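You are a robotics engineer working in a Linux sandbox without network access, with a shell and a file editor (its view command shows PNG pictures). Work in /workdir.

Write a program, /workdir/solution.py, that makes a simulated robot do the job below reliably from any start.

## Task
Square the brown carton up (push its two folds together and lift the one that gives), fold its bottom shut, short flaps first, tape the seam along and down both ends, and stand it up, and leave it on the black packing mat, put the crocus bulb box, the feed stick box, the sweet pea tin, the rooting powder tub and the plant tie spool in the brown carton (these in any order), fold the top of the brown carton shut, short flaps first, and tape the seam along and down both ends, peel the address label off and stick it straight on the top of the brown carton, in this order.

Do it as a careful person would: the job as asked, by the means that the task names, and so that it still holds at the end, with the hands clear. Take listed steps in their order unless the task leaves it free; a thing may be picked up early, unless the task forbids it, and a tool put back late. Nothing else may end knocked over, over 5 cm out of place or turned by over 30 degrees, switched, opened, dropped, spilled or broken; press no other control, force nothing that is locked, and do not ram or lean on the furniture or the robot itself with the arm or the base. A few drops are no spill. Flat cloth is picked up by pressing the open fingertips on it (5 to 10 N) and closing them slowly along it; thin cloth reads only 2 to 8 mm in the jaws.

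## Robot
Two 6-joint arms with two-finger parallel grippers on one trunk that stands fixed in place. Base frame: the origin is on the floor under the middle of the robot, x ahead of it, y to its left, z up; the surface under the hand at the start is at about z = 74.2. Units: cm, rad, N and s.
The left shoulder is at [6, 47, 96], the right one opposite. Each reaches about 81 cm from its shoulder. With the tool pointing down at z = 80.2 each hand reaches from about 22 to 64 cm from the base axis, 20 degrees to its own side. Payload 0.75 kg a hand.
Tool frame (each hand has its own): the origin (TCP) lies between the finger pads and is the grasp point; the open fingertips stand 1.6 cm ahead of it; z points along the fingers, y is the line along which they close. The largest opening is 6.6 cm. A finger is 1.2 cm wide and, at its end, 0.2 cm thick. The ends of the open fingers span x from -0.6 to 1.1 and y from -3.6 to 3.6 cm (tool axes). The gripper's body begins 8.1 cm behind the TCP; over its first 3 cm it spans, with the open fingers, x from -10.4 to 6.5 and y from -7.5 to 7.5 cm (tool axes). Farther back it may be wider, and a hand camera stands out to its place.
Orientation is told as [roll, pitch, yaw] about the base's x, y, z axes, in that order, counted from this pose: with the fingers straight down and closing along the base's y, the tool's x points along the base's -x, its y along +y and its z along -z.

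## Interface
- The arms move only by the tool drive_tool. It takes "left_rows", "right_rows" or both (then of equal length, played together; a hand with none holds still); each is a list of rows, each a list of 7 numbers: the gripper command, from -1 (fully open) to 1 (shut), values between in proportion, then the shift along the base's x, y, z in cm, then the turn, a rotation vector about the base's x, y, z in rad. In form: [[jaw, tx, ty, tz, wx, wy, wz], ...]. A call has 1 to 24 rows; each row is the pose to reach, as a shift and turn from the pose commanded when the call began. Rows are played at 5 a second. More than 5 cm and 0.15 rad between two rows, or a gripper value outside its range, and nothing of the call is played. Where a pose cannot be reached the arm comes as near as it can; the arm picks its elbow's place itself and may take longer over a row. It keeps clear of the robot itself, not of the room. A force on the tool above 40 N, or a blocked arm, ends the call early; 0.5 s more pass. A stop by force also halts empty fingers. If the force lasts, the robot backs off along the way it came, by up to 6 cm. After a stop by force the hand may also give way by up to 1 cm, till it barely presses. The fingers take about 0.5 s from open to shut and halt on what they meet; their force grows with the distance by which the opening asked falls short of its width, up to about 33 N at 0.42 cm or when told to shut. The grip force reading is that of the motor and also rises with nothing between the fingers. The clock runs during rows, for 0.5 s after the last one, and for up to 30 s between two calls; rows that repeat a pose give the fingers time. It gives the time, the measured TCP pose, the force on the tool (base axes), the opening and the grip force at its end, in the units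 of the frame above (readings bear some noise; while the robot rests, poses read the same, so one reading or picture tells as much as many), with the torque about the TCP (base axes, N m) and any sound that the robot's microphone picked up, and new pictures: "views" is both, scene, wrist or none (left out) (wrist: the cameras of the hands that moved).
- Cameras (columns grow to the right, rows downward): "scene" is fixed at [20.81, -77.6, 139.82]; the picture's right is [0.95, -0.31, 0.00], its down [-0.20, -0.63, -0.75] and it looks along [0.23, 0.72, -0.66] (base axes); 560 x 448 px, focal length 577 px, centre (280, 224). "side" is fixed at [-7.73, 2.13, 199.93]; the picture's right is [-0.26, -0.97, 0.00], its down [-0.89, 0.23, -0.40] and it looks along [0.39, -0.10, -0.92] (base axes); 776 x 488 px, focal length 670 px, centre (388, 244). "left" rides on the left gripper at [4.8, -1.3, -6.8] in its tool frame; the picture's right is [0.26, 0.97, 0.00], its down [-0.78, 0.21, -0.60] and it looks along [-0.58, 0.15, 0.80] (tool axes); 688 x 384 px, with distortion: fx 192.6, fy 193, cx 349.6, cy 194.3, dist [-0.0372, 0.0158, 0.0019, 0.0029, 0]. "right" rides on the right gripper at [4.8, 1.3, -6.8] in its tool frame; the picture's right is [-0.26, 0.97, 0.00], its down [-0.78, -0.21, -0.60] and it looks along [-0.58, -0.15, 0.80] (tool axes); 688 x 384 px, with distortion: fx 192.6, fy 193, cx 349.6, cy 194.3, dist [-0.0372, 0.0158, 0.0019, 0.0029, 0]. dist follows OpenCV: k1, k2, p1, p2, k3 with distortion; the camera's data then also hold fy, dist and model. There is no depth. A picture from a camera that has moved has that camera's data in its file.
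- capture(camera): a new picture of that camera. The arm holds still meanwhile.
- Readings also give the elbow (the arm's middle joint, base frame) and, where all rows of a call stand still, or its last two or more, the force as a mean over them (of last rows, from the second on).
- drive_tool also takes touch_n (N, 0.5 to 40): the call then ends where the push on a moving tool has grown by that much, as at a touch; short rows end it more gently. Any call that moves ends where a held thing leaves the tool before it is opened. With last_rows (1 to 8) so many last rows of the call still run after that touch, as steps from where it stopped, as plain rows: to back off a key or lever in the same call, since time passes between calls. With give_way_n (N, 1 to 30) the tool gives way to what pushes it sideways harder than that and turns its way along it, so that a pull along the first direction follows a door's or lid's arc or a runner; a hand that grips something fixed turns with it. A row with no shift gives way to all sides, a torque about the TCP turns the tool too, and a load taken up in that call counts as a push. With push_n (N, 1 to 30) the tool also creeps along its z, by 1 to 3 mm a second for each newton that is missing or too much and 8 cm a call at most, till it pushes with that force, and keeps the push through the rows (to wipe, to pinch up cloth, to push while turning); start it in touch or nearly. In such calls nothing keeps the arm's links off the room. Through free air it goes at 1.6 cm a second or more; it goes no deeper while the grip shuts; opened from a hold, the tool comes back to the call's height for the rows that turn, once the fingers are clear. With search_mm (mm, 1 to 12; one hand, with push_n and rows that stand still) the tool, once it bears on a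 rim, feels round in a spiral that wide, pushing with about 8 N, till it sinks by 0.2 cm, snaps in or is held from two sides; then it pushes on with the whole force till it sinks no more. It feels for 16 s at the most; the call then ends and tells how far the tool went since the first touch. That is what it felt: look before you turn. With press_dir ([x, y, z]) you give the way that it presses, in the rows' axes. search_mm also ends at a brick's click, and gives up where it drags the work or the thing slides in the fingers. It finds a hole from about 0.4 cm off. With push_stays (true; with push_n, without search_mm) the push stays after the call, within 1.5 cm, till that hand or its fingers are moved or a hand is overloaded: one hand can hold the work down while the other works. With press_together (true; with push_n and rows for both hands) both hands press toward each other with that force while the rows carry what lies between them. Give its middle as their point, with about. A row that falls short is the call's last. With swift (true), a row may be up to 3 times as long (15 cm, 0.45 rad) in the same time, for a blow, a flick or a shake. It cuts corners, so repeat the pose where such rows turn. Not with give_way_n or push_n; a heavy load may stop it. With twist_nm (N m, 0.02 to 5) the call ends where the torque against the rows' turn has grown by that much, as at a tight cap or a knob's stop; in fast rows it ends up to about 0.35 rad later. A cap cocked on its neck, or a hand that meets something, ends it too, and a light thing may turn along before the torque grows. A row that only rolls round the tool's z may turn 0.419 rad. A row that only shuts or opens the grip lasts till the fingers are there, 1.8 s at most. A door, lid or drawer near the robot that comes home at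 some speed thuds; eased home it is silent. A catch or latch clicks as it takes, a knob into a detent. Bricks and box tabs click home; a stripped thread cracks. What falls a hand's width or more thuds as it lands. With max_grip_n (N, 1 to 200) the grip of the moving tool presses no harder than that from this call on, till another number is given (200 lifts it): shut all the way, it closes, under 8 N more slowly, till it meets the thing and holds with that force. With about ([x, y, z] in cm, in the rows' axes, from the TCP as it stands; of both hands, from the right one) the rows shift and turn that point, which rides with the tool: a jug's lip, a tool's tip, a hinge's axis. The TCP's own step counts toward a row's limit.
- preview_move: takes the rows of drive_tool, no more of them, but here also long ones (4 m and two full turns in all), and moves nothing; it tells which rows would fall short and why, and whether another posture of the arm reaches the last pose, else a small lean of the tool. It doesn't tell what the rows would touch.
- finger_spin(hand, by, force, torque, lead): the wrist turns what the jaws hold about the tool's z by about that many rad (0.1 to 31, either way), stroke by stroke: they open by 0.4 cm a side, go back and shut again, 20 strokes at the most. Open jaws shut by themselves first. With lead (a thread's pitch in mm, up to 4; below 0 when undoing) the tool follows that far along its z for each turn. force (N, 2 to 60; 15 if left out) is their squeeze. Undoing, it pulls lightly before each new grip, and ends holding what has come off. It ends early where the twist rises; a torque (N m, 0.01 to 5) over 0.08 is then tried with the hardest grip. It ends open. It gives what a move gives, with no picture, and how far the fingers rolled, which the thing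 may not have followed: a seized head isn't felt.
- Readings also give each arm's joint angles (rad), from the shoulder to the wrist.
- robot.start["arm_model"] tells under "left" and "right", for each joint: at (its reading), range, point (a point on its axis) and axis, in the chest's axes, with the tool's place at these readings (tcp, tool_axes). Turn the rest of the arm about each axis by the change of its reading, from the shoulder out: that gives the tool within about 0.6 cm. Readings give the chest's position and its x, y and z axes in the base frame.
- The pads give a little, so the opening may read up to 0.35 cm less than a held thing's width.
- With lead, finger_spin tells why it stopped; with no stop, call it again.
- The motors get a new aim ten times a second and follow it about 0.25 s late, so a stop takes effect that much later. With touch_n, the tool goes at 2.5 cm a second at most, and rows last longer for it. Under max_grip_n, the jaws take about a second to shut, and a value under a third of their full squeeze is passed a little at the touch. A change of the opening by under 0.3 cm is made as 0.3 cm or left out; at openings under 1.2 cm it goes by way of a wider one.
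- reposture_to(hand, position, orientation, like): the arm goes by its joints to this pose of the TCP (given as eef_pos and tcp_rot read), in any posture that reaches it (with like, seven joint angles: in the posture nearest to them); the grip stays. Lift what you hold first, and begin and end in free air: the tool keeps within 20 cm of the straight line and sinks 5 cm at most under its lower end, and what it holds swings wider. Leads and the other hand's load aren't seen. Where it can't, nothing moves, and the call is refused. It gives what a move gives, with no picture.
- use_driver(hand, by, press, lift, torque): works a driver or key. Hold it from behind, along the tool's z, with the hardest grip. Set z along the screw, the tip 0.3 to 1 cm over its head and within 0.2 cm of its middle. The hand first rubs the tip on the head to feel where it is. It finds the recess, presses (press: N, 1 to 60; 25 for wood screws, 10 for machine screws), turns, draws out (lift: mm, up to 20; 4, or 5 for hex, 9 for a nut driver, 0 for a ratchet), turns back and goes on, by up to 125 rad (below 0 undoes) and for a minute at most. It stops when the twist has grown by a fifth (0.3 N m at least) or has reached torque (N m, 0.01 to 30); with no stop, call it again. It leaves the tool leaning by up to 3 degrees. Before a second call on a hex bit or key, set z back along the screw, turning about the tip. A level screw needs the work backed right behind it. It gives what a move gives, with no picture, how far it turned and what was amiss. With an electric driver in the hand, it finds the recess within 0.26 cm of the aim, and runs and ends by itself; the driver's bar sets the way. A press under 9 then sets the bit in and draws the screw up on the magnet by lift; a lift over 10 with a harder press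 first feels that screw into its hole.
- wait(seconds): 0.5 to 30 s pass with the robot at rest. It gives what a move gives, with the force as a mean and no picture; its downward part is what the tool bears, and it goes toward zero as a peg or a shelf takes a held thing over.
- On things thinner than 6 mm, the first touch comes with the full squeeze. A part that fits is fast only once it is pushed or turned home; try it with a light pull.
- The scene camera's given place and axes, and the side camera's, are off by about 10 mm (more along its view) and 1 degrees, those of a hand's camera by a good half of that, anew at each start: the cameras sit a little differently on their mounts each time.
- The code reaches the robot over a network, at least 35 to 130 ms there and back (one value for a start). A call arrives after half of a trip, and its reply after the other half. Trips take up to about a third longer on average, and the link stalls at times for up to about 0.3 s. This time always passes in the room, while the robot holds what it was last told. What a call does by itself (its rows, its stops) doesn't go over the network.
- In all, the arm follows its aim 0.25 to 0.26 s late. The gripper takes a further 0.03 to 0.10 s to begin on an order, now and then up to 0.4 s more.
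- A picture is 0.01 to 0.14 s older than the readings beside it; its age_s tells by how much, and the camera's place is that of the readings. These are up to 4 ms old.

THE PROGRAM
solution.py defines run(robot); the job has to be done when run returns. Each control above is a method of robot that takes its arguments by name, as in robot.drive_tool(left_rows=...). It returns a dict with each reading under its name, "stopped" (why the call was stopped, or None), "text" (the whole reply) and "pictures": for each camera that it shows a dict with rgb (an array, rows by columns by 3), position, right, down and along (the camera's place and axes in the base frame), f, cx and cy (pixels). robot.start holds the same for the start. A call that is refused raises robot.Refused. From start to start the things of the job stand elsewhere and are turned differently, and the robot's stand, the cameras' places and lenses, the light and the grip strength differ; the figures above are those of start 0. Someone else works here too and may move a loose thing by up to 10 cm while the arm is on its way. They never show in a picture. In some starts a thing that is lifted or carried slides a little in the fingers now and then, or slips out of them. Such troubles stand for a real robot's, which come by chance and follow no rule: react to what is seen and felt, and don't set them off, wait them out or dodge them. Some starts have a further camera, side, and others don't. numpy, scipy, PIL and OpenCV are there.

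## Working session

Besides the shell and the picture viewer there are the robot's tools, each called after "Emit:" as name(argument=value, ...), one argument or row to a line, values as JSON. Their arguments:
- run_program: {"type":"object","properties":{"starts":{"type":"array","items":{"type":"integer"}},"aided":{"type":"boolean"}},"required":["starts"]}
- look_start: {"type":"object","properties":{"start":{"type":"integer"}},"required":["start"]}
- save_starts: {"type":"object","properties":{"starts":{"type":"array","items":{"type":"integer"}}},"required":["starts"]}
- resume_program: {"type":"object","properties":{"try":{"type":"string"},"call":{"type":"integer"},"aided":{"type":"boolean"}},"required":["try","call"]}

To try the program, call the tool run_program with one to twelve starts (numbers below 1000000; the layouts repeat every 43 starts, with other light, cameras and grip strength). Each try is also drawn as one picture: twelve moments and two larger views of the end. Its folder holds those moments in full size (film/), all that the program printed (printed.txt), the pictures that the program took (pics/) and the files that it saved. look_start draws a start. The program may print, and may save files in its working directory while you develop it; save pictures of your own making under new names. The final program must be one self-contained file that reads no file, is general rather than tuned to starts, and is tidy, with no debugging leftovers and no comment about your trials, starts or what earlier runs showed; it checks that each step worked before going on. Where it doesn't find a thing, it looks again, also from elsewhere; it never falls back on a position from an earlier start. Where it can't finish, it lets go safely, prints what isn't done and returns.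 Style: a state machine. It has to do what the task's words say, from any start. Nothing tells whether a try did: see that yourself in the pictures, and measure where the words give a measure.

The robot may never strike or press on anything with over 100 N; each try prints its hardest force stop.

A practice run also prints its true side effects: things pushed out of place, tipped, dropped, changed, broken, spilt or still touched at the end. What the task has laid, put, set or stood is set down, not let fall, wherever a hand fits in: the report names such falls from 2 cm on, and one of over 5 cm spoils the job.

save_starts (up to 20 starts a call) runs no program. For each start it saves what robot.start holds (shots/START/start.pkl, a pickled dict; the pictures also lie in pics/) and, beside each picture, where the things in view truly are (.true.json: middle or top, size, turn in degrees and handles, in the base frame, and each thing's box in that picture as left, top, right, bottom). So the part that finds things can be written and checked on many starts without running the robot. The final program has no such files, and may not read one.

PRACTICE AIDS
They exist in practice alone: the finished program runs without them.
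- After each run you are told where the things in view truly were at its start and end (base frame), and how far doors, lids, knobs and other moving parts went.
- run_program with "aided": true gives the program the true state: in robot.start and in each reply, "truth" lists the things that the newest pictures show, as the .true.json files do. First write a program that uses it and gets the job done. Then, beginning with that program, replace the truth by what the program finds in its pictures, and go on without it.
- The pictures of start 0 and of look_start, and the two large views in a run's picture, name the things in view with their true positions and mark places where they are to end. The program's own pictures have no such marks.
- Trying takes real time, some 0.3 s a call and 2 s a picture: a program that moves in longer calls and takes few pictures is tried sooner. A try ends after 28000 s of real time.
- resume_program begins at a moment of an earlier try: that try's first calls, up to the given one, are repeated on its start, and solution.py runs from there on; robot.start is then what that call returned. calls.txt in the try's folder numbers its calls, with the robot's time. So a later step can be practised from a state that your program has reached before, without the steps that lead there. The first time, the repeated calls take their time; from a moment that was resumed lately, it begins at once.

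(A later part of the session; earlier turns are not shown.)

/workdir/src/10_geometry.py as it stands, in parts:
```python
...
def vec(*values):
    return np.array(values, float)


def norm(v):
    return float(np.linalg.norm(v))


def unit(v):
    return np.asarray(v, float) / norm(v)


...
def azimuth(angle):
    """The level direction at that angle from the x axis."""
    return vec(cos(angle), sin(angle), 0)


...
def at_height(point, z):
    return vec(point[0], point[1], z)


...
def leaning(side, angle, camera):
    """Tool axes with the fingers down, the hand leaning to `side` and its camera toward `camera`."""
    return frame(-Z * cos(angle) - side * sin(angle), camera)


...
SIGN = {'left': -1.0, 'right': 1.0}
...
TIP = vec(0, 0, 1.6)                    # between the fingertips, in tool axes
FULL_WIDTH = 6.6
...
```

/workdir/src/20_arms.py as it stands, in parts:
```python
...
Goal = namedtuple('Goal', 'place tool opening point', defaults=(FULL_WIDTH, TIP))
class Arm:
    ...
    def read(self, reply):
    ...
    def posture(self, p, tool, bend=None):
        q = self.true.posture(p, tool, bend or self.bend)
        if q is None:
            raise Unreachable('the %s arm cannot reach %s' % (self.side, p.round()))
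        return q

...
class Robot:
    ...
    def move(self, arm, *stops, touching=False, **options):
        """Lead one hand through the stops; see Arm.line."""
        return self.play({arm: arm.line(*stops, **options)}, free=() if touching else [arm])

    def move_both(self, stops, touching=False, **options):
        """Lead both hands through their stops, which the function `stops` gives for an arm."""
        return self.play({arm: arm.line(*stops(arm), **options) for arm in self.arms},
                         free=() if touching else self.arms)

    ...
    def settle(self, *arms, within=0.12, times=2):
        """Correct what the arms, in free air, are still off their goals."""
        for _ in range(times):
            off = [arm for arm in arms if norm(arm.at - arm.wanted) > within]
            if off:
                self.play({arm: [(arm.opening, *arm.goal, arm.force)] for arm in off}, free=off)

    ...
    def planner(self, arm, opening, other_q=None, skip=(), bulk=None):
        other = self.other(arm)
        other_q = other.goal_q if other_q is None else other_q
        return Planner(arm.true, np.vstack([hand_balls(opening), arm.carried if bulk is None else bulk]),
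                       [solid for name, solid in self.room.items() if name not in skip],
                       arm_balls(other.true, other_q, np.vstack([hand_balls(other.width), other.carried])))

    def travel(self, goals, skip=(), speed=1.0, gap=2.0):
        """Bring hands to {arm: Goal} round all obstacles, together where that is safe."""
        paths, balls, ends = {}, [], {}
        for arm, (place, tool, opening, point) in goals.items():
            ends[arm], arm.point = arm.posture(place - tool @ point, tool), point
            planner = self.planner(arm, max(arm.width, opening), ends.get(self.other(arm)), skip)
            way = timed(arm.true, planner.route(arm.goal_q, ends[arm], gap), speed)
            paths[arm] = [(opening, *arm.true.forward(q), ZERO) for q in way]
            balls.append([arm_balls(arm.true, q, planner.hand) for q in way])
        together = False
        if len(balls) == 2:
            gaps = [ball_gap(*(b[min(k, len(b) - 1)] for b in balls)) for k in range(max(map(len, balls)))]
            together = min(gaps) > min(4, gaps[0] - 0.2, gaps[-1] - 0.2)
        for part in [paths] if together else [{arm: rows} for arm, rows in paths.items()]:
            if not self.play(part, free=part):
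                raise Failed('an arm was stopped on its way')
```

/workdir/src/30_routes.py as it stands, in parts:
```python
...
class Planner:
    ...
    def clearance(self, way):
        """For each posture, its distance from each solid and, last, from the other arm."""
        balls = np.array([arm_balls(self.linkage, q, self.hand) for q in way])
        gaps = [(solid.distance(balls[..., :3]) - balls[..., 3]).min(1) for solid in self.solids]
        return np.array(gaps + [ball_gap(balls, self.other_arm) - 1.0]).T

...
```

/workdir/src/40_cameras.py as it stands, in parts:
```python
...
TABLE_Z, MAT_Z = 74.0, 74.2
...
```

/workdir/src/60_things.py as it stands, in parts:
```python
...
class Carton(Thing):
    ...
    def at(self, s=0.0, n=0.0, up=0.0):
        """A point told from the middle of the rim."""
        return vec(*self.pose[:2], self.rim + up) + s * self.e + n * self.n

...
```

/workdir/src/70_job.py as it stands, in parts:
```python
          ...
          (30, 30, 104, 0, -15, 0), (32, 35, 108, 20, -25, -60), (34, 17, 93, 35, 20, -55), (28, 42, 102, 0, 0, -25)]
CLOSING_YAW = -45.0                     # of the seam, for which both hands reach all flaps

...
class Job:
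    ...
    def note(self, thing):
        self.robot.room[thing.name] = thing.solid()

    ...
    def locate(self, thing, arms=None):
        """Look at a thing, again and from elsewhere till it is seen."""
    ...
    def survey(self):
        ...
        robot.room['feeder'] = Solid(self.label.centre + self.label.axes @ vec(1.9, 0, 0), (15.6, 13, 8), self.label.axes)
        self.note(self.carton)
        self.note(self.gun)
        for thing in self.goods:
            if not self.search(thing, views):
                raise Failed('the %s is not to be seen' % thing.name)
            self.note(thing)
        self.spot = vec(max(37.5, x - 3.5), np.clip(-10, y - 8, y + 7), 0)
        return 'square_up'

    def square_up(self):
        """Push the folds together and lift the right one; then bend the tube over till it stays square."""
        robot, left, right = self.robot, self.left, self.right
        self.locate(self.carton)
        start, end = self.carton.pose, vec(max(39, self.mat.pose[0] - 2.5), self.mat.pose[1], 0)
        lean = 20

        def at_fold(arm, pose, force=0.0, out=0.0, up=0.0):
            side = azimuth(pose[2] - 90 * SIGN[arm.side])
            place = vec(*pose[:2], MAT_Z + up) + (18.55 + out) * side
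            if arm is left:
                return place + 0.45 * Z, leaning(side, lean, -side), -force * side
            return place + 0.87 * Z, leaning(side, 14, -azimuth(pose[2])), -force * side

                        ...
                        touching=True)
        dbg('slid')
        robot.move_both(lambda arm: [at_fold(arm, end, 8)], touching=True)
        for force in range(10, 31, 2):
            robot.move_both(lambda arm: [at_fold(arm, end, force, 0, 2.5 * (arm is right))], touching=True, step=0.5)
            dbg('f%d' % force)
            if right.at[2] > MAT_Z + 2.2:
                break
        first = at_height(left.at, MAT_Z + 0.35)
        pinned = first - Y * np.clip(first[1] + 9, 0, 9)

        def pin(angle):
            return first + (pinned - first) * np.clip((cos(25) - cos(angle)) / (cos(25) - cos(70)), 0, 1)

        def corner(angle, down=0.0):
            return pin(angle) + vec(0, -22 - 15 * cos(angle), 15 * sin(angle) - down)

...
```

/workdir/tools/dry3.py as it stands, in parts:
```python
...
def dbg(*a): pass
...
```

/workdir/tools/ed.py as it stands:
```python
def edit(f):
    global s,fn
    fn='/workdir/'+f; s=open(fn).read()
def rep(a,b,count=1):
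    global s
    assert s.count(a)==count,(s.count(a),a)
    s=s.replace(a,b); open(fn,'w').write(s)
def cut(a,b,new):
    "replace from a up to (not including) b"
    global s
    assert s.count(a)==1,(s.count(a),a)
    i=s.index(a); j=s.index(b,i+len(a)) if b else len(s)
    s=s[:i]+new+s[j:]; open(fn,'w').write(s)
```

```bash
cd /workdir && for f in fl gun tp e43 e45 ov lb e47 e48 e49; do echo "### $f"; cat dev/$f.py; done
```

```text
### fl
import os; DRY=os.getcwd().endswith('/tmp')
def cframe(b,yaw):
    b.snap('side','scene') if False else b.snap('side')
    ws={n:b.T('brown carton %s wall'%n) for n in ('left','right','back')}; ws['front']=b.T('brown carton')
    if ws['left'] and ws['right'] and ws['left']['centre'][2]>77: l,r=V(*ws['left']['centre']),V(*ws['right']['centre']); c=(l+r)/2; e=unit((l-r)*[1,1,0])
    elif ws['back'] and ws['front'] and ws['back']['centre'][2]>77: c=(V(*ws['back']['centre'])+ws['front']['centre'])/2; e=Rz(rad(ws['front']['yaw']))@X
    else: print('no truth'); return b.mem['c']
    e=e*np.sign(e@Rz(rad(yaw))@X)
    return c+5*Z,e,np.cross(Z,e)
def leaning(out,deg,x): return frame(-Z*np.cos(rad(deg))-out*np.sin(rad(deg)),x)
def onflap(h,out,t,r,Rt,deep=0):
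    m=out*np.cos(rad(t))+Z*np.sin(rad(t))
    return h+r*(-out*np.sin(rad(t))+Z*np.cos(rad(t)))+(0.6*abs(Rt[:,0]@m)+0.18-deep)*m
def azim(d): return V(np.cos(rad(d)),np.sin(rad(d)),0)
def fold(b,a,h,out,xdir,swing=O,lean=42,short=True,hold=3,dbg=False,shut=2.1,t0=0):
    al=rad(24); face=-out*np.cos(al)+Z*np.sin(al); Rv=rotv(np.cross(Z,swing))@frame(-Z,xdir); N=7 if short else 13
    def Rt(l): return rotv(np.cross(out,Z)*rad(l))@Rv
    off=V(0,-np.sign(Rv[:,1]@out)*3.5,1.6)
    def P(i,u): return h-out*i+Z*u
    def edge(t,f,up=0): return P(7.5*np.sin(rad(t)),7.5*np.cos(rad(t))+up)-2.5*face,None,-N*f*(Z+0.2*out)
    def run(wps,tag):
        b.play({a:a.line(wps,1.0,off=off)},free=False)
        if dbg: b.snap('side'); b.show(tag); print(a.at(off)-a.want(off),a.felt())
    travel(b,{a:(edge(t0-5,0,3)[0],Rt(lean),off,-1)})
    b.go(a,edge(t0,0,1)[0],off=off,fix=1)
    run([edge(t0,0),edge(t0+2,0.5)],0); run([edge(12,1)],12); run([edge(20,1),edge(30,0.8)],30)
    run([edge(t,0.6) for t in (40,50,60)],60)
    run([(P(5.4,1.5),Rt(lean*0.7),-N*0.7*Z),(P(5.4,0.7),Rt(10 if short else 25)),(P(5.4,0.1),Rt(0 if short else 20))],90)
    if short:
        b.play({a:a.line([(P(4.2,-3.0),rotv(np.cross(Z,xdir)*rad(10))@Rv)],1.5,off=off)},free=False); b.jaws({a:jaw_for(shut)})
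        if dbg: b.snap('side'); b.show('squeezed')
    b.wait(hold)
    if short: b.jaws({a:jaw_for(5.5)}); b.rel(a,12*Z,F=O)
    else: b.play({a:a.line([(P(3.5,3.5),None,O),(P(3,7),Rt(30)),(P(6,11),Rt(30))],2,off=off)})
def press_both(b,c,e,n,at=-5,lean=40,N=18):
    L=b.L; Rt=leaning(-e,lean,Z); p=c+at*e+0.55*Z
    travel(b,{L:(p+8*Z,Rt,TIP,-1)},skip=('carton',))
    b.go(L,p+5*Z,step=1.5,free=False); b.go(L,p,F=-N*Z,step=1,free=False,say=1); print(L.felt())
def needlean(h,p,toward,least=0,far=57.8):
    for l in range(least,61,2):
        if norm(p+21.6*(Z*np.cos(rad(l))+toward*np.sin(rad(l)))-SH[h])<far: break
    return l
def gapof(b,paths):
    B=[np.array([arm_balls(a.h,v[3],hand_balls(3.3*(1-v[0]))) for v in a.plan(r)]) for a,r in paths.items()]; k=min(map(len,B)); B=[x[:k] for x in B]
    D=np.linalg.norm(B[0][:,:,None,:3]-B[1][:,None,:,:3],axis=-1)-B[0][:,:,None,3]-B[1][:,None,:,3]
    if DRY: print([(round(d.min(),1),*map(int,np.unravel_index(d.argmin(),d.shape))) for d in D])
    return D.min((1,2))
SPIN=-20
def close_long(b,c,e,n,t0=-45,dbg=True):
    L,R=b.L,b.R; out={L:n,R:-n}; jaw={L:1,R:-1}
    d=0.64*n-0.77*e; Rt={L:leaning(d,50,-0.77*n-0.64*e)@Rz(rad(SPIN)),R:leaning(-n,24,-n)}
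    def W(a,t,f=0,up=0,back=0):
        o=out[a]; m=o*np.cos(rad(t))+Z*np.sin(rad(t)); k=np.clip((t-40)/45,0,1)
        p=c+0.35*Z+7.7*o+(5.3-0.8*k)*(Z*np.cos(rad(t))-o*np.sin(rad(t)))+0.5*m+up*Z+back*o+e*(-2.2*k if a is L else 1.2*k)
        return p-Rt[a]@TIP,Rt[a],-f*m
    def both(steps,tag,**kw):
        paths={a:[(jaw[a],*W(a,*x)) for x in steps] for a in (L,R)}; print('gap',gapof(b,paths).min())
        b.play(paths,**kw)
        if dbg: b.snap('side'); b.show(tag); print([(a.at()-a.want(),a.felt()) for a in (L,R)])
    travel(b,{a:(*W(a,t0,0,4,3)[:2],O,jaw[a]) for a in (R,L)}); b.settle([L,R])
    both([(t0,0,2,2),(t0,0,0.5,1)]+[(t,2) for t in np.arange(t0,41,8)],40,free=False)
    both([(t,f) for t,f in zip(np.linspace(46,90,8),np.linspace(4,12,8))]+[(90,12)]*2,90,free=False)
    b.play({R:R.line([(R.want()+2.5*e,None)],1.5,off=TIP),L:[(1,*W(L,*x)) for x in [(88,8),(86,4),(80,0),(70,0,0.5),(60,0,1,1),(50,0,2,2)]]},free=(L,))
    Rp=leaning(-e,48,-Z); p=c-5*e+0.55*Z
    b.play({L:L.line([(p+6.5*Z+2*n,Rp)],jaw=-1,off=TIP)}); b.go(L,p+2.5*Z+n,step=1.5,F=-2*Z,free=False); b.go(L,p,F=-16*Z,step=1,free=False,say=1)
    b.play({R:R.line([(R.want(),None,O),(R.want()+5*Z-3*n,None)],off=TIP)}); b.snap('side'); b.show('held')
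### gun
def gunR(th,travel=-X):
    gx=-np.sin(rad(th))*travel-np.cos(rad(th))*Z; gy=np.sin(rad(th))*Z-np.cos(rad(th))*travel
    return np.column_stack([gx,gy,np.cross(gx,gy)])
G2T=np.diag([1.0,-1.0,-1.0])
def gstate(b):
    t=b.T('red tape gun'); return t and (t['centre'],t['yaw'],t['tilt'],t['handles'])
def rollup(roller,Rg,R1,s0):
    w=logR(R1@Rg.T); path=[]
    for s in np.linspace(s0,1,17):
        Rk=rotv(w*s)@Rg; gz=Rk[:,2]
        path.append((V(*roller[:2],74.1+1.2*np.sqrt(1-gz[2]**2)),Rk@G2T))
    return path
def takegun(b,e,gxg=-18.6):
    R=b.R; t=b.T('red tape gun') or dict(centre=[42.9,-35.8],yaw=5)
    Rg=Rz(rad(t['yaw'])); roller=V(*t['centre'][:2],76.9)+Rg@V(14.15,-5.05,0)
    g=roller+Rg@V(gxg,3.36,-0.9); Rt=Rg@Rx(rad(9))@G2T
    travel(b,{R:(g+24*Z,R0,O,-0.3)}); reposture(b,R,g+20*Z,Rt,-1)
    b.go(R,g+8*Z,Rt,off=O); b.go(R,g+3*Z,off=O,fix=1); b.go(R,g,off=O,step=1,fix=1,say=1)
    b.jaws({R:1},2)
    off=G2T.T@(Rg.T@(roller-R.p)); foot=off+V(0,0,2.9); b.mem['off']=off; b.mem['gun']=(roller,Rg)
    R1=gunR(10,-e); path=rollup(roller,Rg,R1,0.12)
    R.load=(0.002,V(8.6,-0.6,-0.9))
    b.play({R:R.line(path,off=foot)},free=False)
    R.load=(0.005,V(8.6,-0.6,-0.9))
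    b.go(R,V(*roller[:2],80),R1@G2T,off=foot,say=1)
    R.held=np.array([[18.6,3.36,-.9,3.2],[15,1,-.9,3.5],[8.1,-2.3,-.9,6.2],[-4.9,0,-.9,2.5],[-9,0,-.9,2]]); R.point=off
    return off
def look(b,a,target,frm,up=Z,jaw=-1):
    d=unit(np.array(target)-frm); R=frame(d,up); R=R@Ry(rad(17))
    b.go(a,frm-R@V(4.8,-1.3 if a.h=='left' else 1.3,-6.8),R,off=O,jaw=jaw)
def putgun(b,e):
    R=b.R; off=b.mem['off']; roller,Rg=b.mem['gun']; foot=off+V(0,0,2.9); R1=gunR(10,-e)
    travel(b,{R:(V(*roller[:2],82),R1@G2T,foot,None)})
    path=rollup(roller,Rg,R1,0.0)[::-1]
    b.go(R,path[0][0]+1.2*Z,off=foot,step=1.5,fix=1)
    R.load=(0.002,R.load[1]); R.held=np.zeros((0,4)); R.point=TIP
    b.play({R:R.line(path[:-2],off=foot)},free=False)
    R.load=(0,O); g=roller+Rg@V(-18.6,3.36,-0.9); Rt=Rg@Rx(rad(9))@G2T
    b.go(R,g,Rt,off=O,step=1,free=False,say=1); b.jaws({R:-0.3},2); b.snap('scene'); print(gstate(b))
    b.go(R,g+20*Z,off=O)
### tp
def gunner(b):
    L,R=b.L,b.R; c,e,n=b.mem['c']; off=b.mem['off']
    def W(s,z,th,fe=0,fz=0): return c+s*e+z*Z,gunR(th,-e)@G2T,fe*e+fz*Z
    def run(wps,*cams,step=1.0,free=False):
        b.play({R:R.line(wps,step,0.08,off=off)},free=free); b.snap(*cams); d=R.at(off)-c
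        g=gstate(b); tr=''
        if g:
            v=V(*g[3][0])-g[0]; th=np.degrees(np.arctan2(-v@e,v[2]))-10.2; p=g[0]+gunR(th,-e)@V(14.15,-5.05,0)-c; tr=V(p@e,p@n,p[2],th)
        t=b.T('brown carton inside'); k=t and V(*t['top'])-c
        print(b.n,'s,n,z',V(d@e,d@n,d[2]),'true',tr,'F',R.F,'w',R.width,'carton',t and (V(k@e,k@n),t['yaw']))
    return W,run
### e43
def main(b):
    L,R=b.L,b.R
    c,e,n=upright(b,-45); c=c+V(-0.8,0.7,0); e,n=azim(-45),azim(45)
    b.world['carton']=Box(c-1.5*Z,(23,16,18.3),np.column_stack([e,n,Z]))
    close_long(b,c,e,n,dbg=False)
    travel(b,{R:(V(38,-36,104),R0,O,-1)}); print(c,upright(b,-45)); b.mem['c']=c,e,n
    b.world['carton']=Box(c-4.8*Z,(23,16,11.2),np.column_stack([e,n,Z]))
    off=takegun(b,e); W,run=gunner(b)
    travel(b,{R:(*W(15.5,-4.5,-10)[:2],off,None)}); b.settle([R],off); run([(None,None)],'scene',free=True)
    run([W(13.3,-4.5,-10),W(13.1,-4.5,-10,-3)],'scene')
    run([W(13.1,1.5,-10,-3),W(12.3,2.6,-10,-3,2),W(10,2.4,-10,-1,0),W(9,2.0,-10,0,-6),W(3,2.0,-5,0,-6)],'scene')
    b.go(L,F=O,free=False); b.rel(L,3*Z-e); b.show()
    Rt=leaning(azim(80),45,-Z); p=c+1*e+4*n+0.55*Z
    travel(b,{L:(p+azim(80)*10+10*Z,Rt,TIP,1)},skip=('carton',))
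    run([W(-3,1.9,10,0,-6),W(-9,1.8,45,0,-6)],'scene'); b.show()
    b.go(L,p+1.5*Z); b.go(L,p,F=-12*Z,free=False)
    run([W(-11.35,1.8,52,0,-4),W(-12.6,1.3,55,0,-2),W(-12.8,0,55,2,0),W(-12.55,-1,55,3,0)],'scene')
    run([W(-12.55,-4.8,55,3,0)],'scene')
    for th in (40,32,24): run([W(-12.55-max(0,(36-th)*0.05),-4.8,th,3,0)],'scene')
    run([W(-14,-4.8,24),W(-17,-2,24),W(-17,6,24)],'scene','side',free=True); b.show()
    b.go(L,F=O,free=False); b.rel(L,6*Z+6*n); travel(b,{L:(V(35,25,104),R0,O,-1)})
    putgun(b,e)
    travel(b,{L:(c-20*e+8*Z,leaning(-e,25,e),O,-1)}); b.snap('left','scene','side')
### e45
def main(b):
    L,R=b.L,b.R
    c,e,n=b.mem['c']; W,run=gunner(b)
    b.go(L,F=-16*Z,free=False)
    run([W(-11.35,1.8,55,0,-4),W(-12.8,1.3,58,0,-2),W(-13.2,0,60,0,0),W(-12.8,-0.6,60,0,0),W(-11.5,-0.6,60,4,0),W(-11.5,-4,60,4,0)],'scene')
    for z,th in ((-4.4,55),(-4.8,50),(-5.2,45),(-5.6,40),(-6,36)): run([W(-11.5,z,th,4,0)],'scene')
    run([W(-14.5,-6,36),W(-17,-6,30)],'scene','side',free=True); b.show()
    run([W(-17,6,24)],'scene',free=True)
    b.go(L,F=O,free=False); b.rel(L,6*Z+6*n)
    travel(b,{R:(*W(-5,12,10)[:2],b.mem['off'],None)}); b.snap('side')
    travel(b,{R:(V(50,-35,92),gunR(10,-e)@G2T,b.mem['off'],None)})
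    travel(b,{L:(c-19*e+2*Z,leaning(-e,35,-e),O,-1)}); b.snap('left')
### ov
def corner(h,C,Rc,al,cam,f=0,out=0):
    s=SG[h]; e,n,u=Rc.T; k=s*(11.35*e-7.85*n); d=-s*unit(e-n); al=rad(al)
    return C+k+d*(3.3-out-0.6*abs(np.sin(al))),frame(d*np.cos(al)-u*np.sin(al),u*cam),-f*unit(k)
def overpath(c,psi,to,land,sg,d=7.0):
    C0=V(c[0],c[1],92.1-d); C1=V(to[0],to[1],74.2+d); M=V(min(to[0],c[0],38)-1,(c[1]+to[1])/2,94.5); R0_=Rz(rad(psi)); ax=unit(R0_@V(1,-1,0))
    turn=rad(land-(psi-90))
    up=[(C0+(M-C0)*[t*t,t*t,t],R0_,1,t) for t in np.linspace(0,1,9)]
    roll=[(M,rotv(ax*f*sg)@R0_,np.cos(f),1) for f in np.linspace(0,np.pi,31)[1:]]
    down=[(C1+(M-C1)*[t*t,t*t,t],Rz(turn*(1-t))@roll[-1][1],-1,t) for t in np.linspace(1,0,13)[1:]]
    return up,roll,down
def turnover(b,c,e,to,N=10,dbg=True):
    L,R=b.L,b.R; psi=np.degrees(np.arctan2(e[1],e[0])); up,roll,down=overpath(c,psi,to,-135,1); pitch={L:(30,10,35),R:(30,10,40)}
    def W(a,C,Rc,k,t,f=N,out=0,dz=0):
        a0,am,a1=pitch[a]; al=a0 if k>0 else a1
        return corner(a.h,C+dz*Z,Rc,k*(al+(am-al)*t),1,f,out)
    def both(fn,**kw):
        ok=b.play({a:[(a.jaw,p-Rt@TIP,Rt,F) for p,Rt,F in fn(a)] for a in (L,R)},**{'free':False,**kw})
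        if dbg: b.snap('scene'); t=b.T('brown carton'); print(b.n,t and (t['centre'],t['yaw'],t['tilt']),'gap %.2f'%norm(L.at()-R.at()),L.F,R.F)
        return ok
    travel(b,{a:(*W(a,*up[0],0,6)[:2],TIP,-1) for a in (L,R)}); b.settle([L,R])
    both(lambda a:[W(a,*up[0],0,o) for o in (4,2,1.2,0.6,0.2)]+[W(a,*up[0],f) for f in (2,5,8,N,N)])
    both(lambda a:[W(a,*x) for x in up[1:]]); both(lambda a:[W(a,*x) for x in roll[:15]]); both(lambda a:[W(a,*x) for x in roll[15:]])
    both(lambda a:[W(a,*x) for x in down[:-1]]+[W(a,*down[-1],dz=z) for z in (0.5,0,-0.4,-0.8,-0.8)])
    both(lambda a:[W(a,*down[-1],f,o,z) for f,o,z in ((5,0,-0.4),(0,0,0),(0,1,0),(0,3,0),(0,5,1),(0,7,4),(0,8,8),(0,8,12),(0,8,16))],free=True)
def upright(b,yaw):
    b.snap('side'); t=b.T('brown carton inside')
    if not t or t["top"][2]>80 or abs(t["yaw"])==90: 
        t=b.T('brown carton')
        if not t or t['centre'][2]<77: print('no truth'); return V(38,-10,84.6),azim(yaw),azim(yaw+90)
        e=azim(t['yaw']); c=V(*t['centre'][:2],84.6)-7.67*np.cross(Z,e); e=e*np.sign(e@azim(yaw)); return c,e,np.cross(Z,e)
    e=azim(t['yaw']); e=e*np.sign(e@azim(yaw)); return V(*t['top'][:2],84.6),e,np.cross(Z,e)
def splay(b,c,e,n,to=75):
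    L,R=b.L,b.R; out={L:n,R:-n}
    def W(a,t,f=0,up=0):
        o=out[a]; m=o*np.cos(rad(t))-Z*np.sin(rad(t))
        return c+7.5*o+5.5*(o*np.sin(rad(t))+Z*np.cos(rad(t)))-0.6*m+up*Z,leaning(o,40,o),f*m
    travel(b,{a:(*W(a,-25,0,6)[:2],TIP,1) for a in (L,R)}); b.settle([L,R])
    b.play({a:a.line([W(a,-25),W(a,-10,1)]+[W(a,t,2) for t in np.linspace(0,to,9)],1.5,off=TIP) for a in (L,R)},free=False)
    b.snap('side','scene'); b.show('pressed')
    b.play({a:a.line([W(a,to-20,0,1),W(a,20,0,3),W(a,20,0,9)],2,off=TIP) for a in (L,R)})
    b.snap('side','scene'); b.show('free'); b.wait(10); b.snap('side'); b.show('later')
def gather(b,c,e,n,tos=(7.3,6.3,5.3)):
    L,R=b.L,b.R; out={L:n,R:-n}
    def W(a,r,z,f=0): o=out[a]; return c+(r+0.6)*o+z*Z,leaning(o,25,o),-f*o
    travel(b,{a:(*W(a,15,9)[:2],TIP,1) for a in (L,R)})
    b.play({a:a.line([W(a,14,4.5),W(a,11,4.5)],2,off=TIP) for a in (L,R)})
    for r in tos:
        b.play({a:a.line([W(a,r+1,4.8,2),W(a,r,5,2)],1.2,off=TIP) for a in (L,R)},free=False); b.wait(2); b.snap('side'); b.show('pushed')
        b.play({a:a.line([W(a,11,5)],2,off=TIP) for a in (L,R)}); b.snap('side'); b.show('free')
    b.play({a:a.line([W(a,13,14)],2,off=TIP) for a in (L,R)})
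def swing(b,c,e,to,psi):
    R=b.R; p0=np.degrees(np.arctan2(e[1],e[0]))
    def W(t,z=0):
        ee=azim(p0+(psi-p0)*t); n=np.cross(Z,ee)
        return c+(V(*to,c[2])-c)*t-11.2*ee+z*Z,leaning(-n,12,n)
    travel(b,{R:(*W(0,10),TIP,-0.5)}); b.go(R,W(0,-0.3)[0],fix=1); b.jaws({R:1},2)
    b.play({R:R.line([W(t,-0.2) for t in np.linspace(0,1,13)],2,off=TIP)},free=False)
    b.jaws({R:-0.3}); b.rel(R,11*Z)
### lb
def shift(b,c,e,to,psi,N=8):
    L,R=b.L,b.R; p0=np.degrees(np.arctan2(e[1],e[0])); lean={L:28,R:28}
    def W(a,t,f=N,out=0,up=0):
        ee=azim(p0+(psi-p0)*t); o=np.cross(Z,ee)*(1 if a is L else -1)
        Rt=leaning(unit(o-ee),34,o) if a is L else leaning(o,26,o)
        return c+(V(*to,c[2])-c)*t+o*(8.4+out)-4*ee+(up-2.5)*Z,Rt,-f*o
    def both(steps,**kw): b.play({a:[(a.jaw,p-Rt@TIP,Rt,F) for p,Rt,F in (W(a,*x) for x in steps)] for a in (L,R)},**kw)
    if R.gq[4]<0:
        p,Rt,_=W(R,0,0,8,16); reposture(b,R,p,Rt,1)
    travel(b,{a:(*W(a,0,0,3,4)[:2],TIP,1 if a is L else -1) for a in (R,L)})
    both([(0,0,2.5,1),(0,0,1.5),(0,0,0.7),(0,2),(0,N),(0,N)]+[(t,) for t in np.linspace(0,1,16)[1:]]+[(1,),(1,2),(1,0,1),(1,0,3,1),(1,0,5,5)],free=False)
    b.snap('side'); b.show('shifted')
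def flat(az,pitch): d=azim(az); return leaning(-d,90-pitch,np.cross(Z,d))
### e47
def main(b):
    L,R=b.L,b.R
    c,e,n=upright(b,-45); print(c,e)
    b.world['carton']=Box(c-4.8*Z,(23,16,11.2),np.column_stack([e,n,Z]))
    shift(b,c,e,(38,3),15)
    c,e,n=b.mem['c']=upright(b,15); print(c,e)
    b.world['carton']=Box(c-4.8*Z,(23,16,11.2),np.column_stack([e,n,Z]))
    p=V(55.8,-17,81.5); Rt=flat(0,22)
    travel(b,{L:(V(40,22,100),R0,O,-1),R:(V(42,-25,100),R0,O,-1)})
    reposture(b,R,V(46,-22,95),Rt,-1)
    travel(b,{R:(p+V(-3,0,1),Rt,TIP,jaw_for(3))}); b.settle([R]); b.snap('right')
    travel(b,{L:(V(50,-2,95),leaning(Y,35,Y),O,-1)}); b.snap('left','scene')
    b.go(R,p+V(2,0,-0.3),step=1,fix=2,say=1); b.snap('right','left','scene')
### e48
def main(b):
    L,R=b.L,b.R
    def see(tag):
        b.snap('right','left','scene'); t=b.T('address label'); print(b.n,tag,R.at(),R.F,R.width,t and (t['centre'],t['yaw'],t['tilt'],t['foot_top_z']))
    b.rel(R,V(0.4,0,0.1),step=1,fix=1)
    b.jaws({R:1},2); see('shut')
    b.rel(R,V(-1,0,1),step=0.5,free=False); see('1')
    b.rel(R,V(-2,0,2),step=0.5,free=False); see('3')
    b.rel(R,V(-3,0,3),step=1,free=False); see('6')
    b.rel(R,V(-4,0,3),step=1,free=False); see('10')
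### e49
def main(b):
    L,R=b.L,b.R
    c,e,n=b.mem['c']; az=np.degrees(np.arctan2(e[1],e[0])); top=c+0.4*Z-2*n
    def see(tag):
        b.snap('right','left','scene'); t=b.T('address label'); k=t and V(*t['centre'])-c; d=R.at()-c; print(b.n,tag,V(d@e,d@n,d[2]),R.width,t and (V(k@e,k@n,k[2]),t['yaw']+90-az,t['tilt'],t['foot_top_z']))
    Rt=flat(az,22); Rl=leaning(azim(100),30,-azim(100))
    travel(b,{L:(top+3*e+8*n+8*Z,Rl,TIP,1)})
    b.rel(R,4*Z); b.go(R,top-1.5*e+8*Z,Rt,fix=1); see('over')
    b.go(R,top-1.5*e+5*Z,step=1); see('5')
    b.go(R,top-2.6*e+3*Z,step=1); see('3')
    b.go(R,top-3.4*e+1.2*Z,step=1); see('1')
    b.go(L,top+3*e+2*Z); b.go(L,top+3*e,F=-8*Z,step=1,free=False); see('pin')
    b.jaws({R:jaw_for(1.3)},2); see('open')
    b.rel(R,-2*e,step=0.5); see('out2')
    b.rel(R,-3*e,step=1); see('out5')
    b.rel(R,-4*e+4*Z)
    b.play({L:L.line([(top+5.2*e,None),(top-5.4*e,None)],1.5,off=TIP)},free=False); b.go(L,top+6*Z+4*n,F=O); see('wiped'); b.snap('side')
```

```bash
cd /workdir && cat tools/dry3.py tools/drystub.py tools/ed.py; cat dev/sq.py; ls runs | tail -12
```

```text
# dry run of the job on layouts with perfect arms and no pictures: reach and clearance
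import sys
exec(open('/workdir/tools/vw.py').read())
args=[a for a in sys.argv[1:] if '=' not in a]; OPT=dict(a.split('=') for a in sys.argv[1:] if '=' in a)
for _f in OPT.get('x','').split(): exec(open('/workdir/'+_f).read())
STIFFNESS=STIFFNESS*1e6
for k in SIGN: FRICTION[k]=FRICTION[k]*0; SAG[k]=SAG[k]*0
SOFTNESS=SOFTNESS*0
def dbg(*a): pass
class Fake:
    class Refused(Exception): pass
    def __init__(s,st):
        s.start=pickle.load(open('/workdir/shots/%d/start.pkl'%st,'rb')); s.r={k:v for k,v in s.start.items() if k not in('pictures','arm_model')}; s.r['stopped']=None; s.t=0; s.n=0; s.L={h:Linkage(h) for h in SIGN}
        s.q={h:np.delete(s.start[h+'_joint angles'],2) for h in SIGN}; s.pose={h:(vec(*s.start[h+'_eef_pos']),Rotation.from_euler('xyz',s.start[h+'_tcp_rot']).as_matrix()@DOWN) for h in SIGN}; s.low={}; s.pics=0
    def put(s,h,p,R): s.pose[h]=(p,R); s.r[h+'_eef_pos']=p; s.r[h+'_tcp_rot']=Rotation.from_matrix(R@DOWN).as_euler('xyz'); s.r[h+'_joint angles']=np.insert(s.q[h],2,0)
    def drive_tool(s,**kw):
        P=dict(s.pose); n=max(len(kw.get(h+'_rows') or []) for h in SIGN)
        for k in range(n):
            B={}
            for h in SIGN:
                rows=kw.get(h+'_rows'); arm=getattr(s.job,h)
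                if rows:
                    r=np.array(rows[k]); p,R=P[h][0]+r[1:4],rotation(r[4:])@P[h][1]; q=s.L[h].inverse(p,R,s.q[h]); s.mark(h[0]+':jump',2-10*np.abs(q-s.q[h]).max()+4); s.q[h]=q; s.put(h,p,R); s.r[h+'_gripper_width']=3.3*(1-r[0])
                    s.mark(h[0]+':joint',margin(q)*30); s.mark(h[0]+':elbow',(q[2]-0.45)*10); s.mark(h[0]+':wrist',(abs(q[4])-0.1)*10)
                B[h]=arm_balls(s.L[h],s.q[h],np.vstack([hand_balls(s.r[h+'_gripper_width']),arm.carried]))
                if rows:
                    for name,so in s.job.robot.room.items():
                        b=B[h][8:] if name in('carton','table') else B[h]
                        s.mark(h[0]+':'+name.split()[0],(so.distance(b[:,:3])-b[:,3]).min()+(9 if name=='carton' else 0))
            s.mark('arms',ball_gap(B['left'],B['right']))
        s.t+=0.2*n+0.6; s.n+=1
        return dict(s.r)
    def mark(s,k,v): s.low[k]=min(s.low.get(k,99),v)
    def reposture_to(s,hand,position,orientation,like):
        s.q[hand]=np.delete(like,2); s.put(hand,np.array(position),Rotation.from_euler('xyz',orientation).as_matrix()@DOWN); s.t+=4; return dict(s.r)
    def wait(s,seconds): s.t+=seconds; return dict(s.r)
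def look(s,*names): s.robot.link.pics+=len(names); return []
Eyes.look=look; Eyes.calibrate=lambda s,v:dict(left=999,right=999)
def track(s,views,guess=None,*a,**k):
    if s.pose is None: s.pose=LAY[s.name].copy()
    return True
Thing.track=Thing.find=track
exec(open('/workdir/tools/drystub.py').read())
GUNS=pickle.load(open('/workdir/cal/guns.pkl','rb'))
for st in [int(a) for a in args] or [s for s in range(40) if s!=25]:
    LAY=layout(st); LAY['tape gun']=GUNS[st]; link=Fake(st); job=link.job=Job(link); job.eyes.mounts.pop('side'); state='survey'; out=[]; t0=time.time()
    try:
        while state not in('done',OPT.get('stop')):
            link.low={}; new=globals()[state](job) if state.startswith('x_') else getattr(job,state)()
            low=['%s %.1f'%kv for kv in link.low.items() if kv[1]<float(OPT.get('gap',0.5))]
            if low and state!='survey': out.append('%s[%s]'%(state,', '.join(low)))
            state=OPT['first'] if state=='survey' and 'first' in OPT else new
    except Failed as e:
        import traceback; out.append('FAIL %s %s %s'%(state,e,[f.lineno for f in traceback.extract_tb(e.__traceback__) if 'job' in f.filename or '/7' in f.filename]))
    if out or args: print(st,*out,'t%.0f n%d p%d'%(link.t,link.n,link.pics) if args else '',flush=True)

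def edit(f):
    global s,fn
    fn='/workdir/'+f; s=open(fn).read()
def rep(a,b,count=1):
    global s
    assert s.count(a)==count,(s.count(a),a)
    s=s.replace(a,b); open(fn,'w').write(s)
def cut(a,b,new):
    "replace from a up to (not including) b"
    global s
    assert s.count(a)==1,(s.count(a),a)
    i=s.index(a); j=s.index(b,i+len(a)) if b else len(s)
    s=s[:i]+new+s[j:]; open(fn,'w').write(s)
EL,ER=V(0.6,0,1.6),V(0,-3.3,1.6)
def lean(Rc,sign,deg,x): return Rc@frame([0,sign*np.sin(rad(deg)),-np.cos(rad(deg))],x)
def pop(b):
    L,R=b.L,b.R
    b.snap('side')
    t=b.T('brown carton'); a=rad(t['yaw']+90); Rc=Rz(a); c=V(*t['centre'][:2],74.2)
    u=Rc@Y; v=Rc@X
    RL=lean(Rc,-1,18,-Y); RR=lean(Rc,1,14,-X)
    tipL=c+u*11.6; tipR=c-u*27.0
    b.play({L:L.line([(tipL+4*Z,RL)],jaw=-0.6,off=EL),R:R.line([(tipR+4*Z,RR)],jaw=-1,off=ER)})
    b.play({L:L.line([(tipL+1.2*Z,RL)],1,off=EL),R:R.line([(tipR+1.0*Z,RR)],1,off=ER)}); b.settle([L,R])
    b.feel(L,-Z,2,EL); b.feel(R,-Z,2,ER); z0=L.at(EL)[2]-0.37,R.at(ER)[2]-0.05
    b.go(L,V(*tipL[:2],z0[0]+0.39),off=EL,fix=2,tol=0.08)
    b.go(R,V(*tipR[:2],z0[1]+0.87),off=ER,fix=2,tol=0.08)
    gap=lambda:(L.at(EL)-R.at(ER))@u
    while gap()>37.5: b.rel(R,0.4*u,off=ER,step=0.2)
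    A=L.at(EL); C=R.at(ER)
    def squeeze(d,lift):
        eL=A-L.at(EL); eR=C+lift*Z-R.at(ER)
        eL=eL-u*(eL@u); eR=eR-u*(eR@u); eL[2]=0
        return b.both(-d*1.3*u+0.6*eL,d*0.7*u+0.6*eR,0.5,free=False)
    b.both(-0.3*u,0.7*u,0.2,free=False)
    b.rel(R,2.5*Z+0.1*u,step=0.5,free=False)
    for i in range(20):
        ok=squeeze(0.2,2.5)
        if not ok or b.wall()>4 or norm(L.F)>35 or norm(R.F)>35: break
    return Rc,A,z0
def erect(b,Rc,z0):
    L,R=b.L,b.R; u=Rc@Y
    A=L.at(EL); B=A-22*u; B[2]=z0[1]+0.35
    def arc(t,r=15): return B+r*(-u*np.cos(rad(t))+Z*np.sin(rad(t)))
    def say(t): print(b.n,t,b.wall(),R.at(ER)-arc(t),R.F)
    b.play({L:L.line([(A-0.8*u-0.2*Z,None)],0.4,off=EL),R:R.line([(arc(25)+0.8*u,None)],0.6,off=ER)},free=False)
    b.play({L:L.line([(A-0.2*u,None)],0.4,off=EL),R:R.line([(arc(t)+0.3*u,None) for t in range(30,71,5)],2,off=ER)},free=False); say(70)
    ts=np.linspace(70,92,9)[1:]
    b.play({L:L.line([(A-0.2*u,lean(Rc,-1,38,-Y))],off=EL,rstep=0.05),R:R.line([(arc(t)-0.3*Z*(t-70)/22,lean(Rc,1,14-8*(t-70)/22,-X)) for t in ts]+[(arc(92)-1.3*Z,None)],2,off=ER)},free=False); say(92)
    b.play({L:L.line([(A+4*u+4*Z,None),(A+18*u+18*Z,None)],off=EL)})
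    b.play({R:R.line([(arc(t)-dz*Z,None) for t,dz in ((100,1.3),(110,1.1),(120,0.9),(132,0.8))],1,off=ER)},free=False); say(132)
    b.wait(6)
    b.play({R:R.line([(arc(t)-dz*Z,None) for t,dz in ((120,0.2),(110,0),(100,-0.3))]+[(arc(90)-u+3*Z,None),(arc(90)-12*u+8*Z,None)],2,off=ER)}); say(90)
def flip(b):
    L,R=b.L,b.R
    b.snap('side')
    w=V(*b.T('brown carton back wall')['centre']); Rc=Rz(rad(b.T('brown carton')['yaw']+90))
    R1=Rc@frame(X,-Y); g=w+Rc@V(-5.4,0,0)
    b.go(R,V(24,-25,100),R1,off=O,jaw=-0.8)
    b.go(R,g+Rc@V(-10.5,0,2.2),off=O,say=1); b.snap('right'); b.play({R:R.line([(g+Rc@V(-4,0,2.0),None),(g-2*Rc@X,None),(g,None)],2)}); b.settle([R])
    b.go(R,jaw=1,hold=2,free=False,say=1); b.snap('right')
    R2=frame(-Z,-X)
    b.play({R:R.line([(g+V(0,0,6),None),(V(34,-8,101),Rc@Ry(rad(35))@frame(X,-Y)),(V(39,-15,101),R2),(V(39,-15,94),R2)],2.5)}); b.snap('scene','side'); b.show()
    b.go(R,V(39,-15,92.8),off=O,fix=1); b.show(); b.go(R,V(39,-15,92.2),off=O,free=False,say=1); b.show()
    b.go(R,jaw=0,hold=2,free=False); b.rel(R,12*Z); b.snap('scene','side','right'); b.show()
080_start21
080_start22
080_start3
080_start31
080_start37
080_start39
081_start0
081_start21
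081_start24
081_start9
082_start24
083_start21
```

```bash
cd /workdir && cat > /tmp/e.py <<'EOF'
exec(open('/workdir/tools/ed.py').read())
edit('src/70_job.py')
cut("    def square_up(self):","        first = at_height(left.at",'''    def at_fold(self, arm, pose, lean, height, force=0.0, out=0.0):
        """A stop for the left fingertips' edges or the right hand's outer pad at a fold of the flat carton."""
        side = azimuth(pose[2] - 90 * SIGN[arm.side])
        camera = -side if arm is self.left else -azimuth(pose[2])
        return vec(*pose[:2], MAT_Z + height) + (18.55 + out) * side, leaning(side, lean, camera), -force * side

    def reach_for_folds(self, lean, out):
        left, right, pose = self.left, self.right, self.carton.pose
        self.robot.travel({arm: Goal(*self.at_fold(arm, pose, lean, 3.5, 0, out)[:2], opening, point)
                           for arm, opening, point in ((left, 5.3, TIP + 0.6 * X), (right, FULL_WIDTH, TIP - 3.3 * Y))},
                          gap=1.2)
        self.robot.move_both(lambda arm: [self.at_fold(arm, pose, lean, 1.0, 0, out)], step=1.2)

    def centre_carton(self):
        """Slide the flat carton between the fingers to the middle of the mat."""
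        robot, carton = self.robot, self.carton
        self.locate(carton)
        start, end = carton.pose, vec(max(39, self.mat.pose[0] - 2.5), self.mat.pose[1] - 1, 0)
        height = {self.left: 0.25, self.right: 0.5}
        self.reach_for_folds(-3, 0.9)
        robot.move_both(lambda arm: [self.at_fold(arm, start, -3, height[arm], *push) for push in ((0, 0.9), (0, 0), (4, 0))],
                        touching=True, step=0.4)
        dbg('touch')
        robot.move_both(lambda arm: [self.at_fold(arm, start + (end - start) * share, -3, height[arm], 4)
                                     for share in np.linspace(0, 1, 12)], touching=True)
        dbg('slid')
        robot.move_both(lambda arm: [self.at_fold(arm, end, -3, *step) for step in ((0.5, 0), (0.6, 0, 1), (3, 0, 1.2))], step=1)
        carton.pose = end
        self.note(carton)
        return 'square_up'

    def square_up(self):
        """Push the folds together and lift the right one; then bend the tube over till it stays square."""
        robot, left, right = self.robot, self.left, self.right
        self.locate(self.carton)
        pose, lean = self.carton.pose, 14
        self.reach_for_folds(lean, 1.0)
        robot.move_both(lambda arm: [self.at_fold(arm, pose, lean, -0.4 - 0.3 * (arm is right), 0, 1.0)], touching=True, step=0.3)
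        floor = {arm: arm.at[2] - MAT_Z for arm in robot.arms}
        dbg('floor %.2f %.2f' % tuple(floor.values()))

        def squeeze(force, lift=0.0, out=0.0):
            rise = force * lift / 37 * Z
            for arm, height, down in ((left, 0, 2 * Z - rise), (right, HEIGHT + lift, rise)):
                place, tool, push = self.at_fold(arm, pose, lean, floor[arm] + height, force, out)
                yield place + (arm is right) * lift ** 2 / 74 * Y, tool, push - down * (force > 0)

        def push(*steps, **options):
            stops = dict(zip(robot.arms, zip(*(squeeze(*step) for step in steps))))
            robot.move_both(stops.get, **options)
            return norm(left.at - right.at)

        push((0, 0.2, 1), (0, 0, 0.8), touching=True)
        robot.settle(right, within=0.05)
        flat = push((0,), (4,), (8,), touching=True, step=0.3)
        dbg('flat %.2f h %.2f' % (flat, right.at[2] - MAT_Z - floor[right]))
        for force in range(8, 27, 2):
            gap = push((force, 5.3), touching=True, step=0.6)
            dbg('f%d %.2f' % (force, gap - flat))
            if gap < flat - 0.5:
                break
''')
rep("return 'square_up'\n\n    def at_fold","return 'centre_carton'\n\n    def at_fold")
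rep("CLOSING_YAW = -45.0","HEIGHT = 0.75\nCLOSING_YAW = -45.0")
EOF
python3 /tmp/e.py && python3 tools/dry3.py stop=stand_on_top gap=0.3 2>&1 | tail -42
```

```text
0 FAIL centre_carton the left arm cannot reach [38. -2. 79.] [117, 106] 
2 centre_carton[r:tape -0.9] FAIL square_up the left arm cannot reach [41. -7. 76.] [171] 
3 centre_carton[l:crocus -0.1] square_up[l:crocus -1.4, r:tape 0.0] 
6 FAIL centre_carton the left arm cannot reach [38. -2. 79.] [117, 106] 
7 FAIL centre_carton the left arm cannot reach [46.  4. 76.] [118] 
12 FAIL centre_carton the left arm cannot reach [41. -3. 79.] [117, 106] 
13 centre_carton[r:tape -0.3] 
14 FAIL square_up the left arm cannot reach [41. -7. 76.] [171] 
15 square_up[l:plant -1.4] 
17 FAIL centre_carton the left arm cannot reach [44. -2. 79.] [117, 106] 
18 FAIL centre_carton the left arm cannot reach [37. -3. 76.] [118] 
19 FAIL centre_carton the left arm cannot reach [38. -2. 79.] [117, 106] 
20 FAIL centre_carton the left arm cannot reach [40. -2. 79.] [117, 106] 
22 FAIL centre_carton the left arm cannot reach [36. -6. 79.] [117, 106] 
26 square_up[l:feed 0.2] 
27 FAIL square_up the left arm cannot reach [41. -7. 76.] [171] 
28 FAIL square_up the left arm cannot reach [41. -7. 76.] [171] 
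29 square_up[l:crocus -0.1] 
32 square_up[l:crocus -1.2] 
33 centre_carton[r:tape -0.9] 
35 square_up[l:rooting -1.4, r:tape -0.9] 
36 centre_carton[l:crocus 0.2] square_up[l:crocus -0.8] 
38 square_up[l:crocus -1.2] 
39 square_up[r:tape -0.0] 
```

```bash
cd /workdir && cat > /tmp/e.py <<'EOF'
exec(open('/workdir/tools/ed.py').read())
edit('src/20_arms.py')
rep('''    def travel(self, goals''','''    def clearance(self, arm, goal, skip=()):
        """How far the arm would be from all obstacles at a goal; far below zero if that is out of reach."""
        q = arm.true.posture(goal.place - goal.tool @ goal.point, goal.tool, arm.bend)
        return -99.0 if q is None else self.planner(arm, goal.opening, skip=skip).clearance([q])[0, :-1].min()

    def travel(self, goals''')
edit('src/70_job.py')
cut("    def at_fold(self","        first = at_height(left.at",'''    def at_fold(self, arm, pose, lean=14, height=0.0, out=0.0):
        """A goal for the edges of the left fingertips, or the right hand's outer pad, at a fold of the flat carton."""
        side = azimuth(pose[2] - 90 * SIGN[arm.side])
        place = vec(*pose[:2], MAT_Z + height) + (18.55 + out) * side
        if arm is self.left:
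            return Goal(place, leaning(side, lean, -side), 5.3, TIP + 0.6 * X)
        return Goal(place, leaning(side, 14, -azimuth(pose[2])), FULL_WIDTH, TIP - 3.3 * Y)

    def square_up(self):
        """Push the folds together and lift the right one; then bend the tube over till it stays square."""
        robot, left, right = self.robot, self.left, self.right
        self.locate(self.carton)
        start, (x, y, _) = self.carton.pose, self.mat.pose

        def room(pose, lean=14, out=0.0):
            return min(min(robot.clearance(arm, self.at_fold(arm, pose, lean, 0, out), ['table', 'carton']), 1)
                       for arm in robot.arms)

        first_lean = max(range(-4, 30, 3), key=lambda lean: room(start, lean, 1.2) - abs(lean - 14) / 100)
        end = max((vec(max(39, x - 2.5) + dx, y + dy, 0) for dx in (0, 2, -2) for dy in (0, -1, 1, -2, 2)),
                  key=lambda pose: room(pose, out=0.5))
        floor = {left: 0, right: 0}

        def squeeze(arm, share, height, force=0.0, out=0.0, lift=0.0):
            pose = start + (end - start) * share
            place, tool = self.at_fold(arm, pose, first_lean + (14 - first_lean) * share, floor[arm] + height, out)[:2]
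            inward = unit(azimuth(pose[2] + 90 * SIGN[arm.side]) - SIGN[arm.side] * lift / 37 * Z * -1)
            return place + (arm is right) * vec(0, lift ** 2 / 74, lift), tool, force * inward

        robot.travel({arm: self.at_fold(arm, start, first_lean, 3.5, 0.9) for arm in robot.arms}, gap=1.2)
        robot.move_both(lambda arm: [squeeze(arm, 0, 1, out=0.9)], step=1.2)
        robot.move_both(lambda arm: [squeeze(arm, 0, -0.8, out=0.9)], touching=True, step=0.3)
        floor = {arm: arm.at[2] - MAT_Z for arm in robot.arms}
        dbg('floor %.2f %.2f' % tuple(floor.values()))
        low = {left: 0.15, right: 0.45}
        robot.move_both(lambda arm: [squeeze(arm, 0, low[arm] + 0.2, 0, 0.9), squeeze(arm, 0, low[arm]), squeeze(arm, 0, low[arm], 4)],
                        touching=True, step=0.4)
        dbg('touch %.2f' % norm(left.at - right.at))
        robot.move_both(lambda arm: [squeeze(arm, share, low[arm], 4) for share in np.linspace(0, 1, 10)], touching=True)
        dbg('slid %.2f' % norm(left.at - right.at))
        robot.move_both(lambda arm: [squeeze(arm, 1, 0.3, 0, 0.3), squeeze(arm, 1, -0.7, 0, 0.7)], touching=True, step=0.3)
        floor = {arm: arm.at[2] - MAT_Z for arm in robot.arms}
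        dbg('floor %.2f %.2f' % tuple(floor.values()))
        robot.move(right, squeeze(right, 1, HEIGHT + 0.3, 0, 0.7), squeeze(right, 1, HEIGHT, 0, 0.5), step=1)
        robot.settle(right, within=0.05)
        high = {left: -0.4, right: HEIGHT}
        robot.move_both(lambda arm: [squeeze(arm, 1, high[arm], force) for force in (0, 4, 8)], touching=True, step=0.3)
        flat = norm(left.at - right.at)
        dbg('flat %.2f h %.2f' % (flat, right.at[2] - MAT_Z - floor[right]))
        for force in range(8, 27, 2):
            robot.move_both(lambda arm: [squeeze(arm, 1, high[arm], force, 0, 5.3)], touching=True, step=0.6)
            gap = norm(left.at - right.at)
            dbg('f%d %.2f' % (force, gap - flat))
            if gap < flat - 0.5:
                break
        lean = 14
''')
rep("return 'centre_carton'","return 'square_up'")
rep("- SIGN[arm.side] * lift / 37 * Z * -1)","- SIGN[arm.side] * lift / 37 * Z)")
EOF
python3 /tmp/e.py && python3 tools/dry3.py stop=stand_on_top gap=0.3 2>&1 | tail -42
```

```text
0 FAIL square_up the left arm cannot reach [39. -8. 76.] [166] 
2 FAIL square_up the left arm cannot reach [39. -8. 76.] [166] 
3 square_up[l:crocus -1.4] 
4 square_up[r:tape -1.2] 
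5 square_up[l:feed 0.2] 
6 FAIL square_up the left arm cannot reach [39. -8. 76.] [166] 
7 FAIL square_up the left arm cannot reach [41. -6. 76.] [166] 
10 square_up[l:rooting -0.3] 
11 square_up[l:feed 0.2] 
12 FAIL square_up the left arm cannot reach [41. -6. 76.] [166] 
13 square_up[r:tape -1.1] 
14 FAIL square_up the left arm cannot reach [41. -6. 76.] [166] 
15 square_up[l:plant -1.4] 
17 FAIL square_up the left arm cannot reach [41. -7. 76.] [166] 
18 FAIL square_up the left arm cannot reach [41. -6. 76.] [166] 
19 FAIL square_up the left arm cannot reach [38. -3. 75.] [133] 
20 FAIL square_up the left arm cannot reach [41. -6. 76.] [166] 
22 FAIL square_up the left arm cannot reach [41. -7. 76.] [166] 
23 square_up[r:tape -0.7] 
26 square_up[l:feed -0.0] 
27 FAIL square_up the left arm cannot reach [41. -6. 76.] [166] 
28 FAIL square_up the left arm cannot reach [41. -7. 76.] [166] 
32 square_up[l:crocus -0.2] 
33 square_up[r:tape -1.0] 
34 square_up[l:feed 0.2] 
35 square_up[l:rooting -1.4, r:tape -0.3] 
36 square_up[l:crocus -0.8] 
37 square_up[l:feed 0.3] 
38 square_up[l:crocus -1.2] 
```

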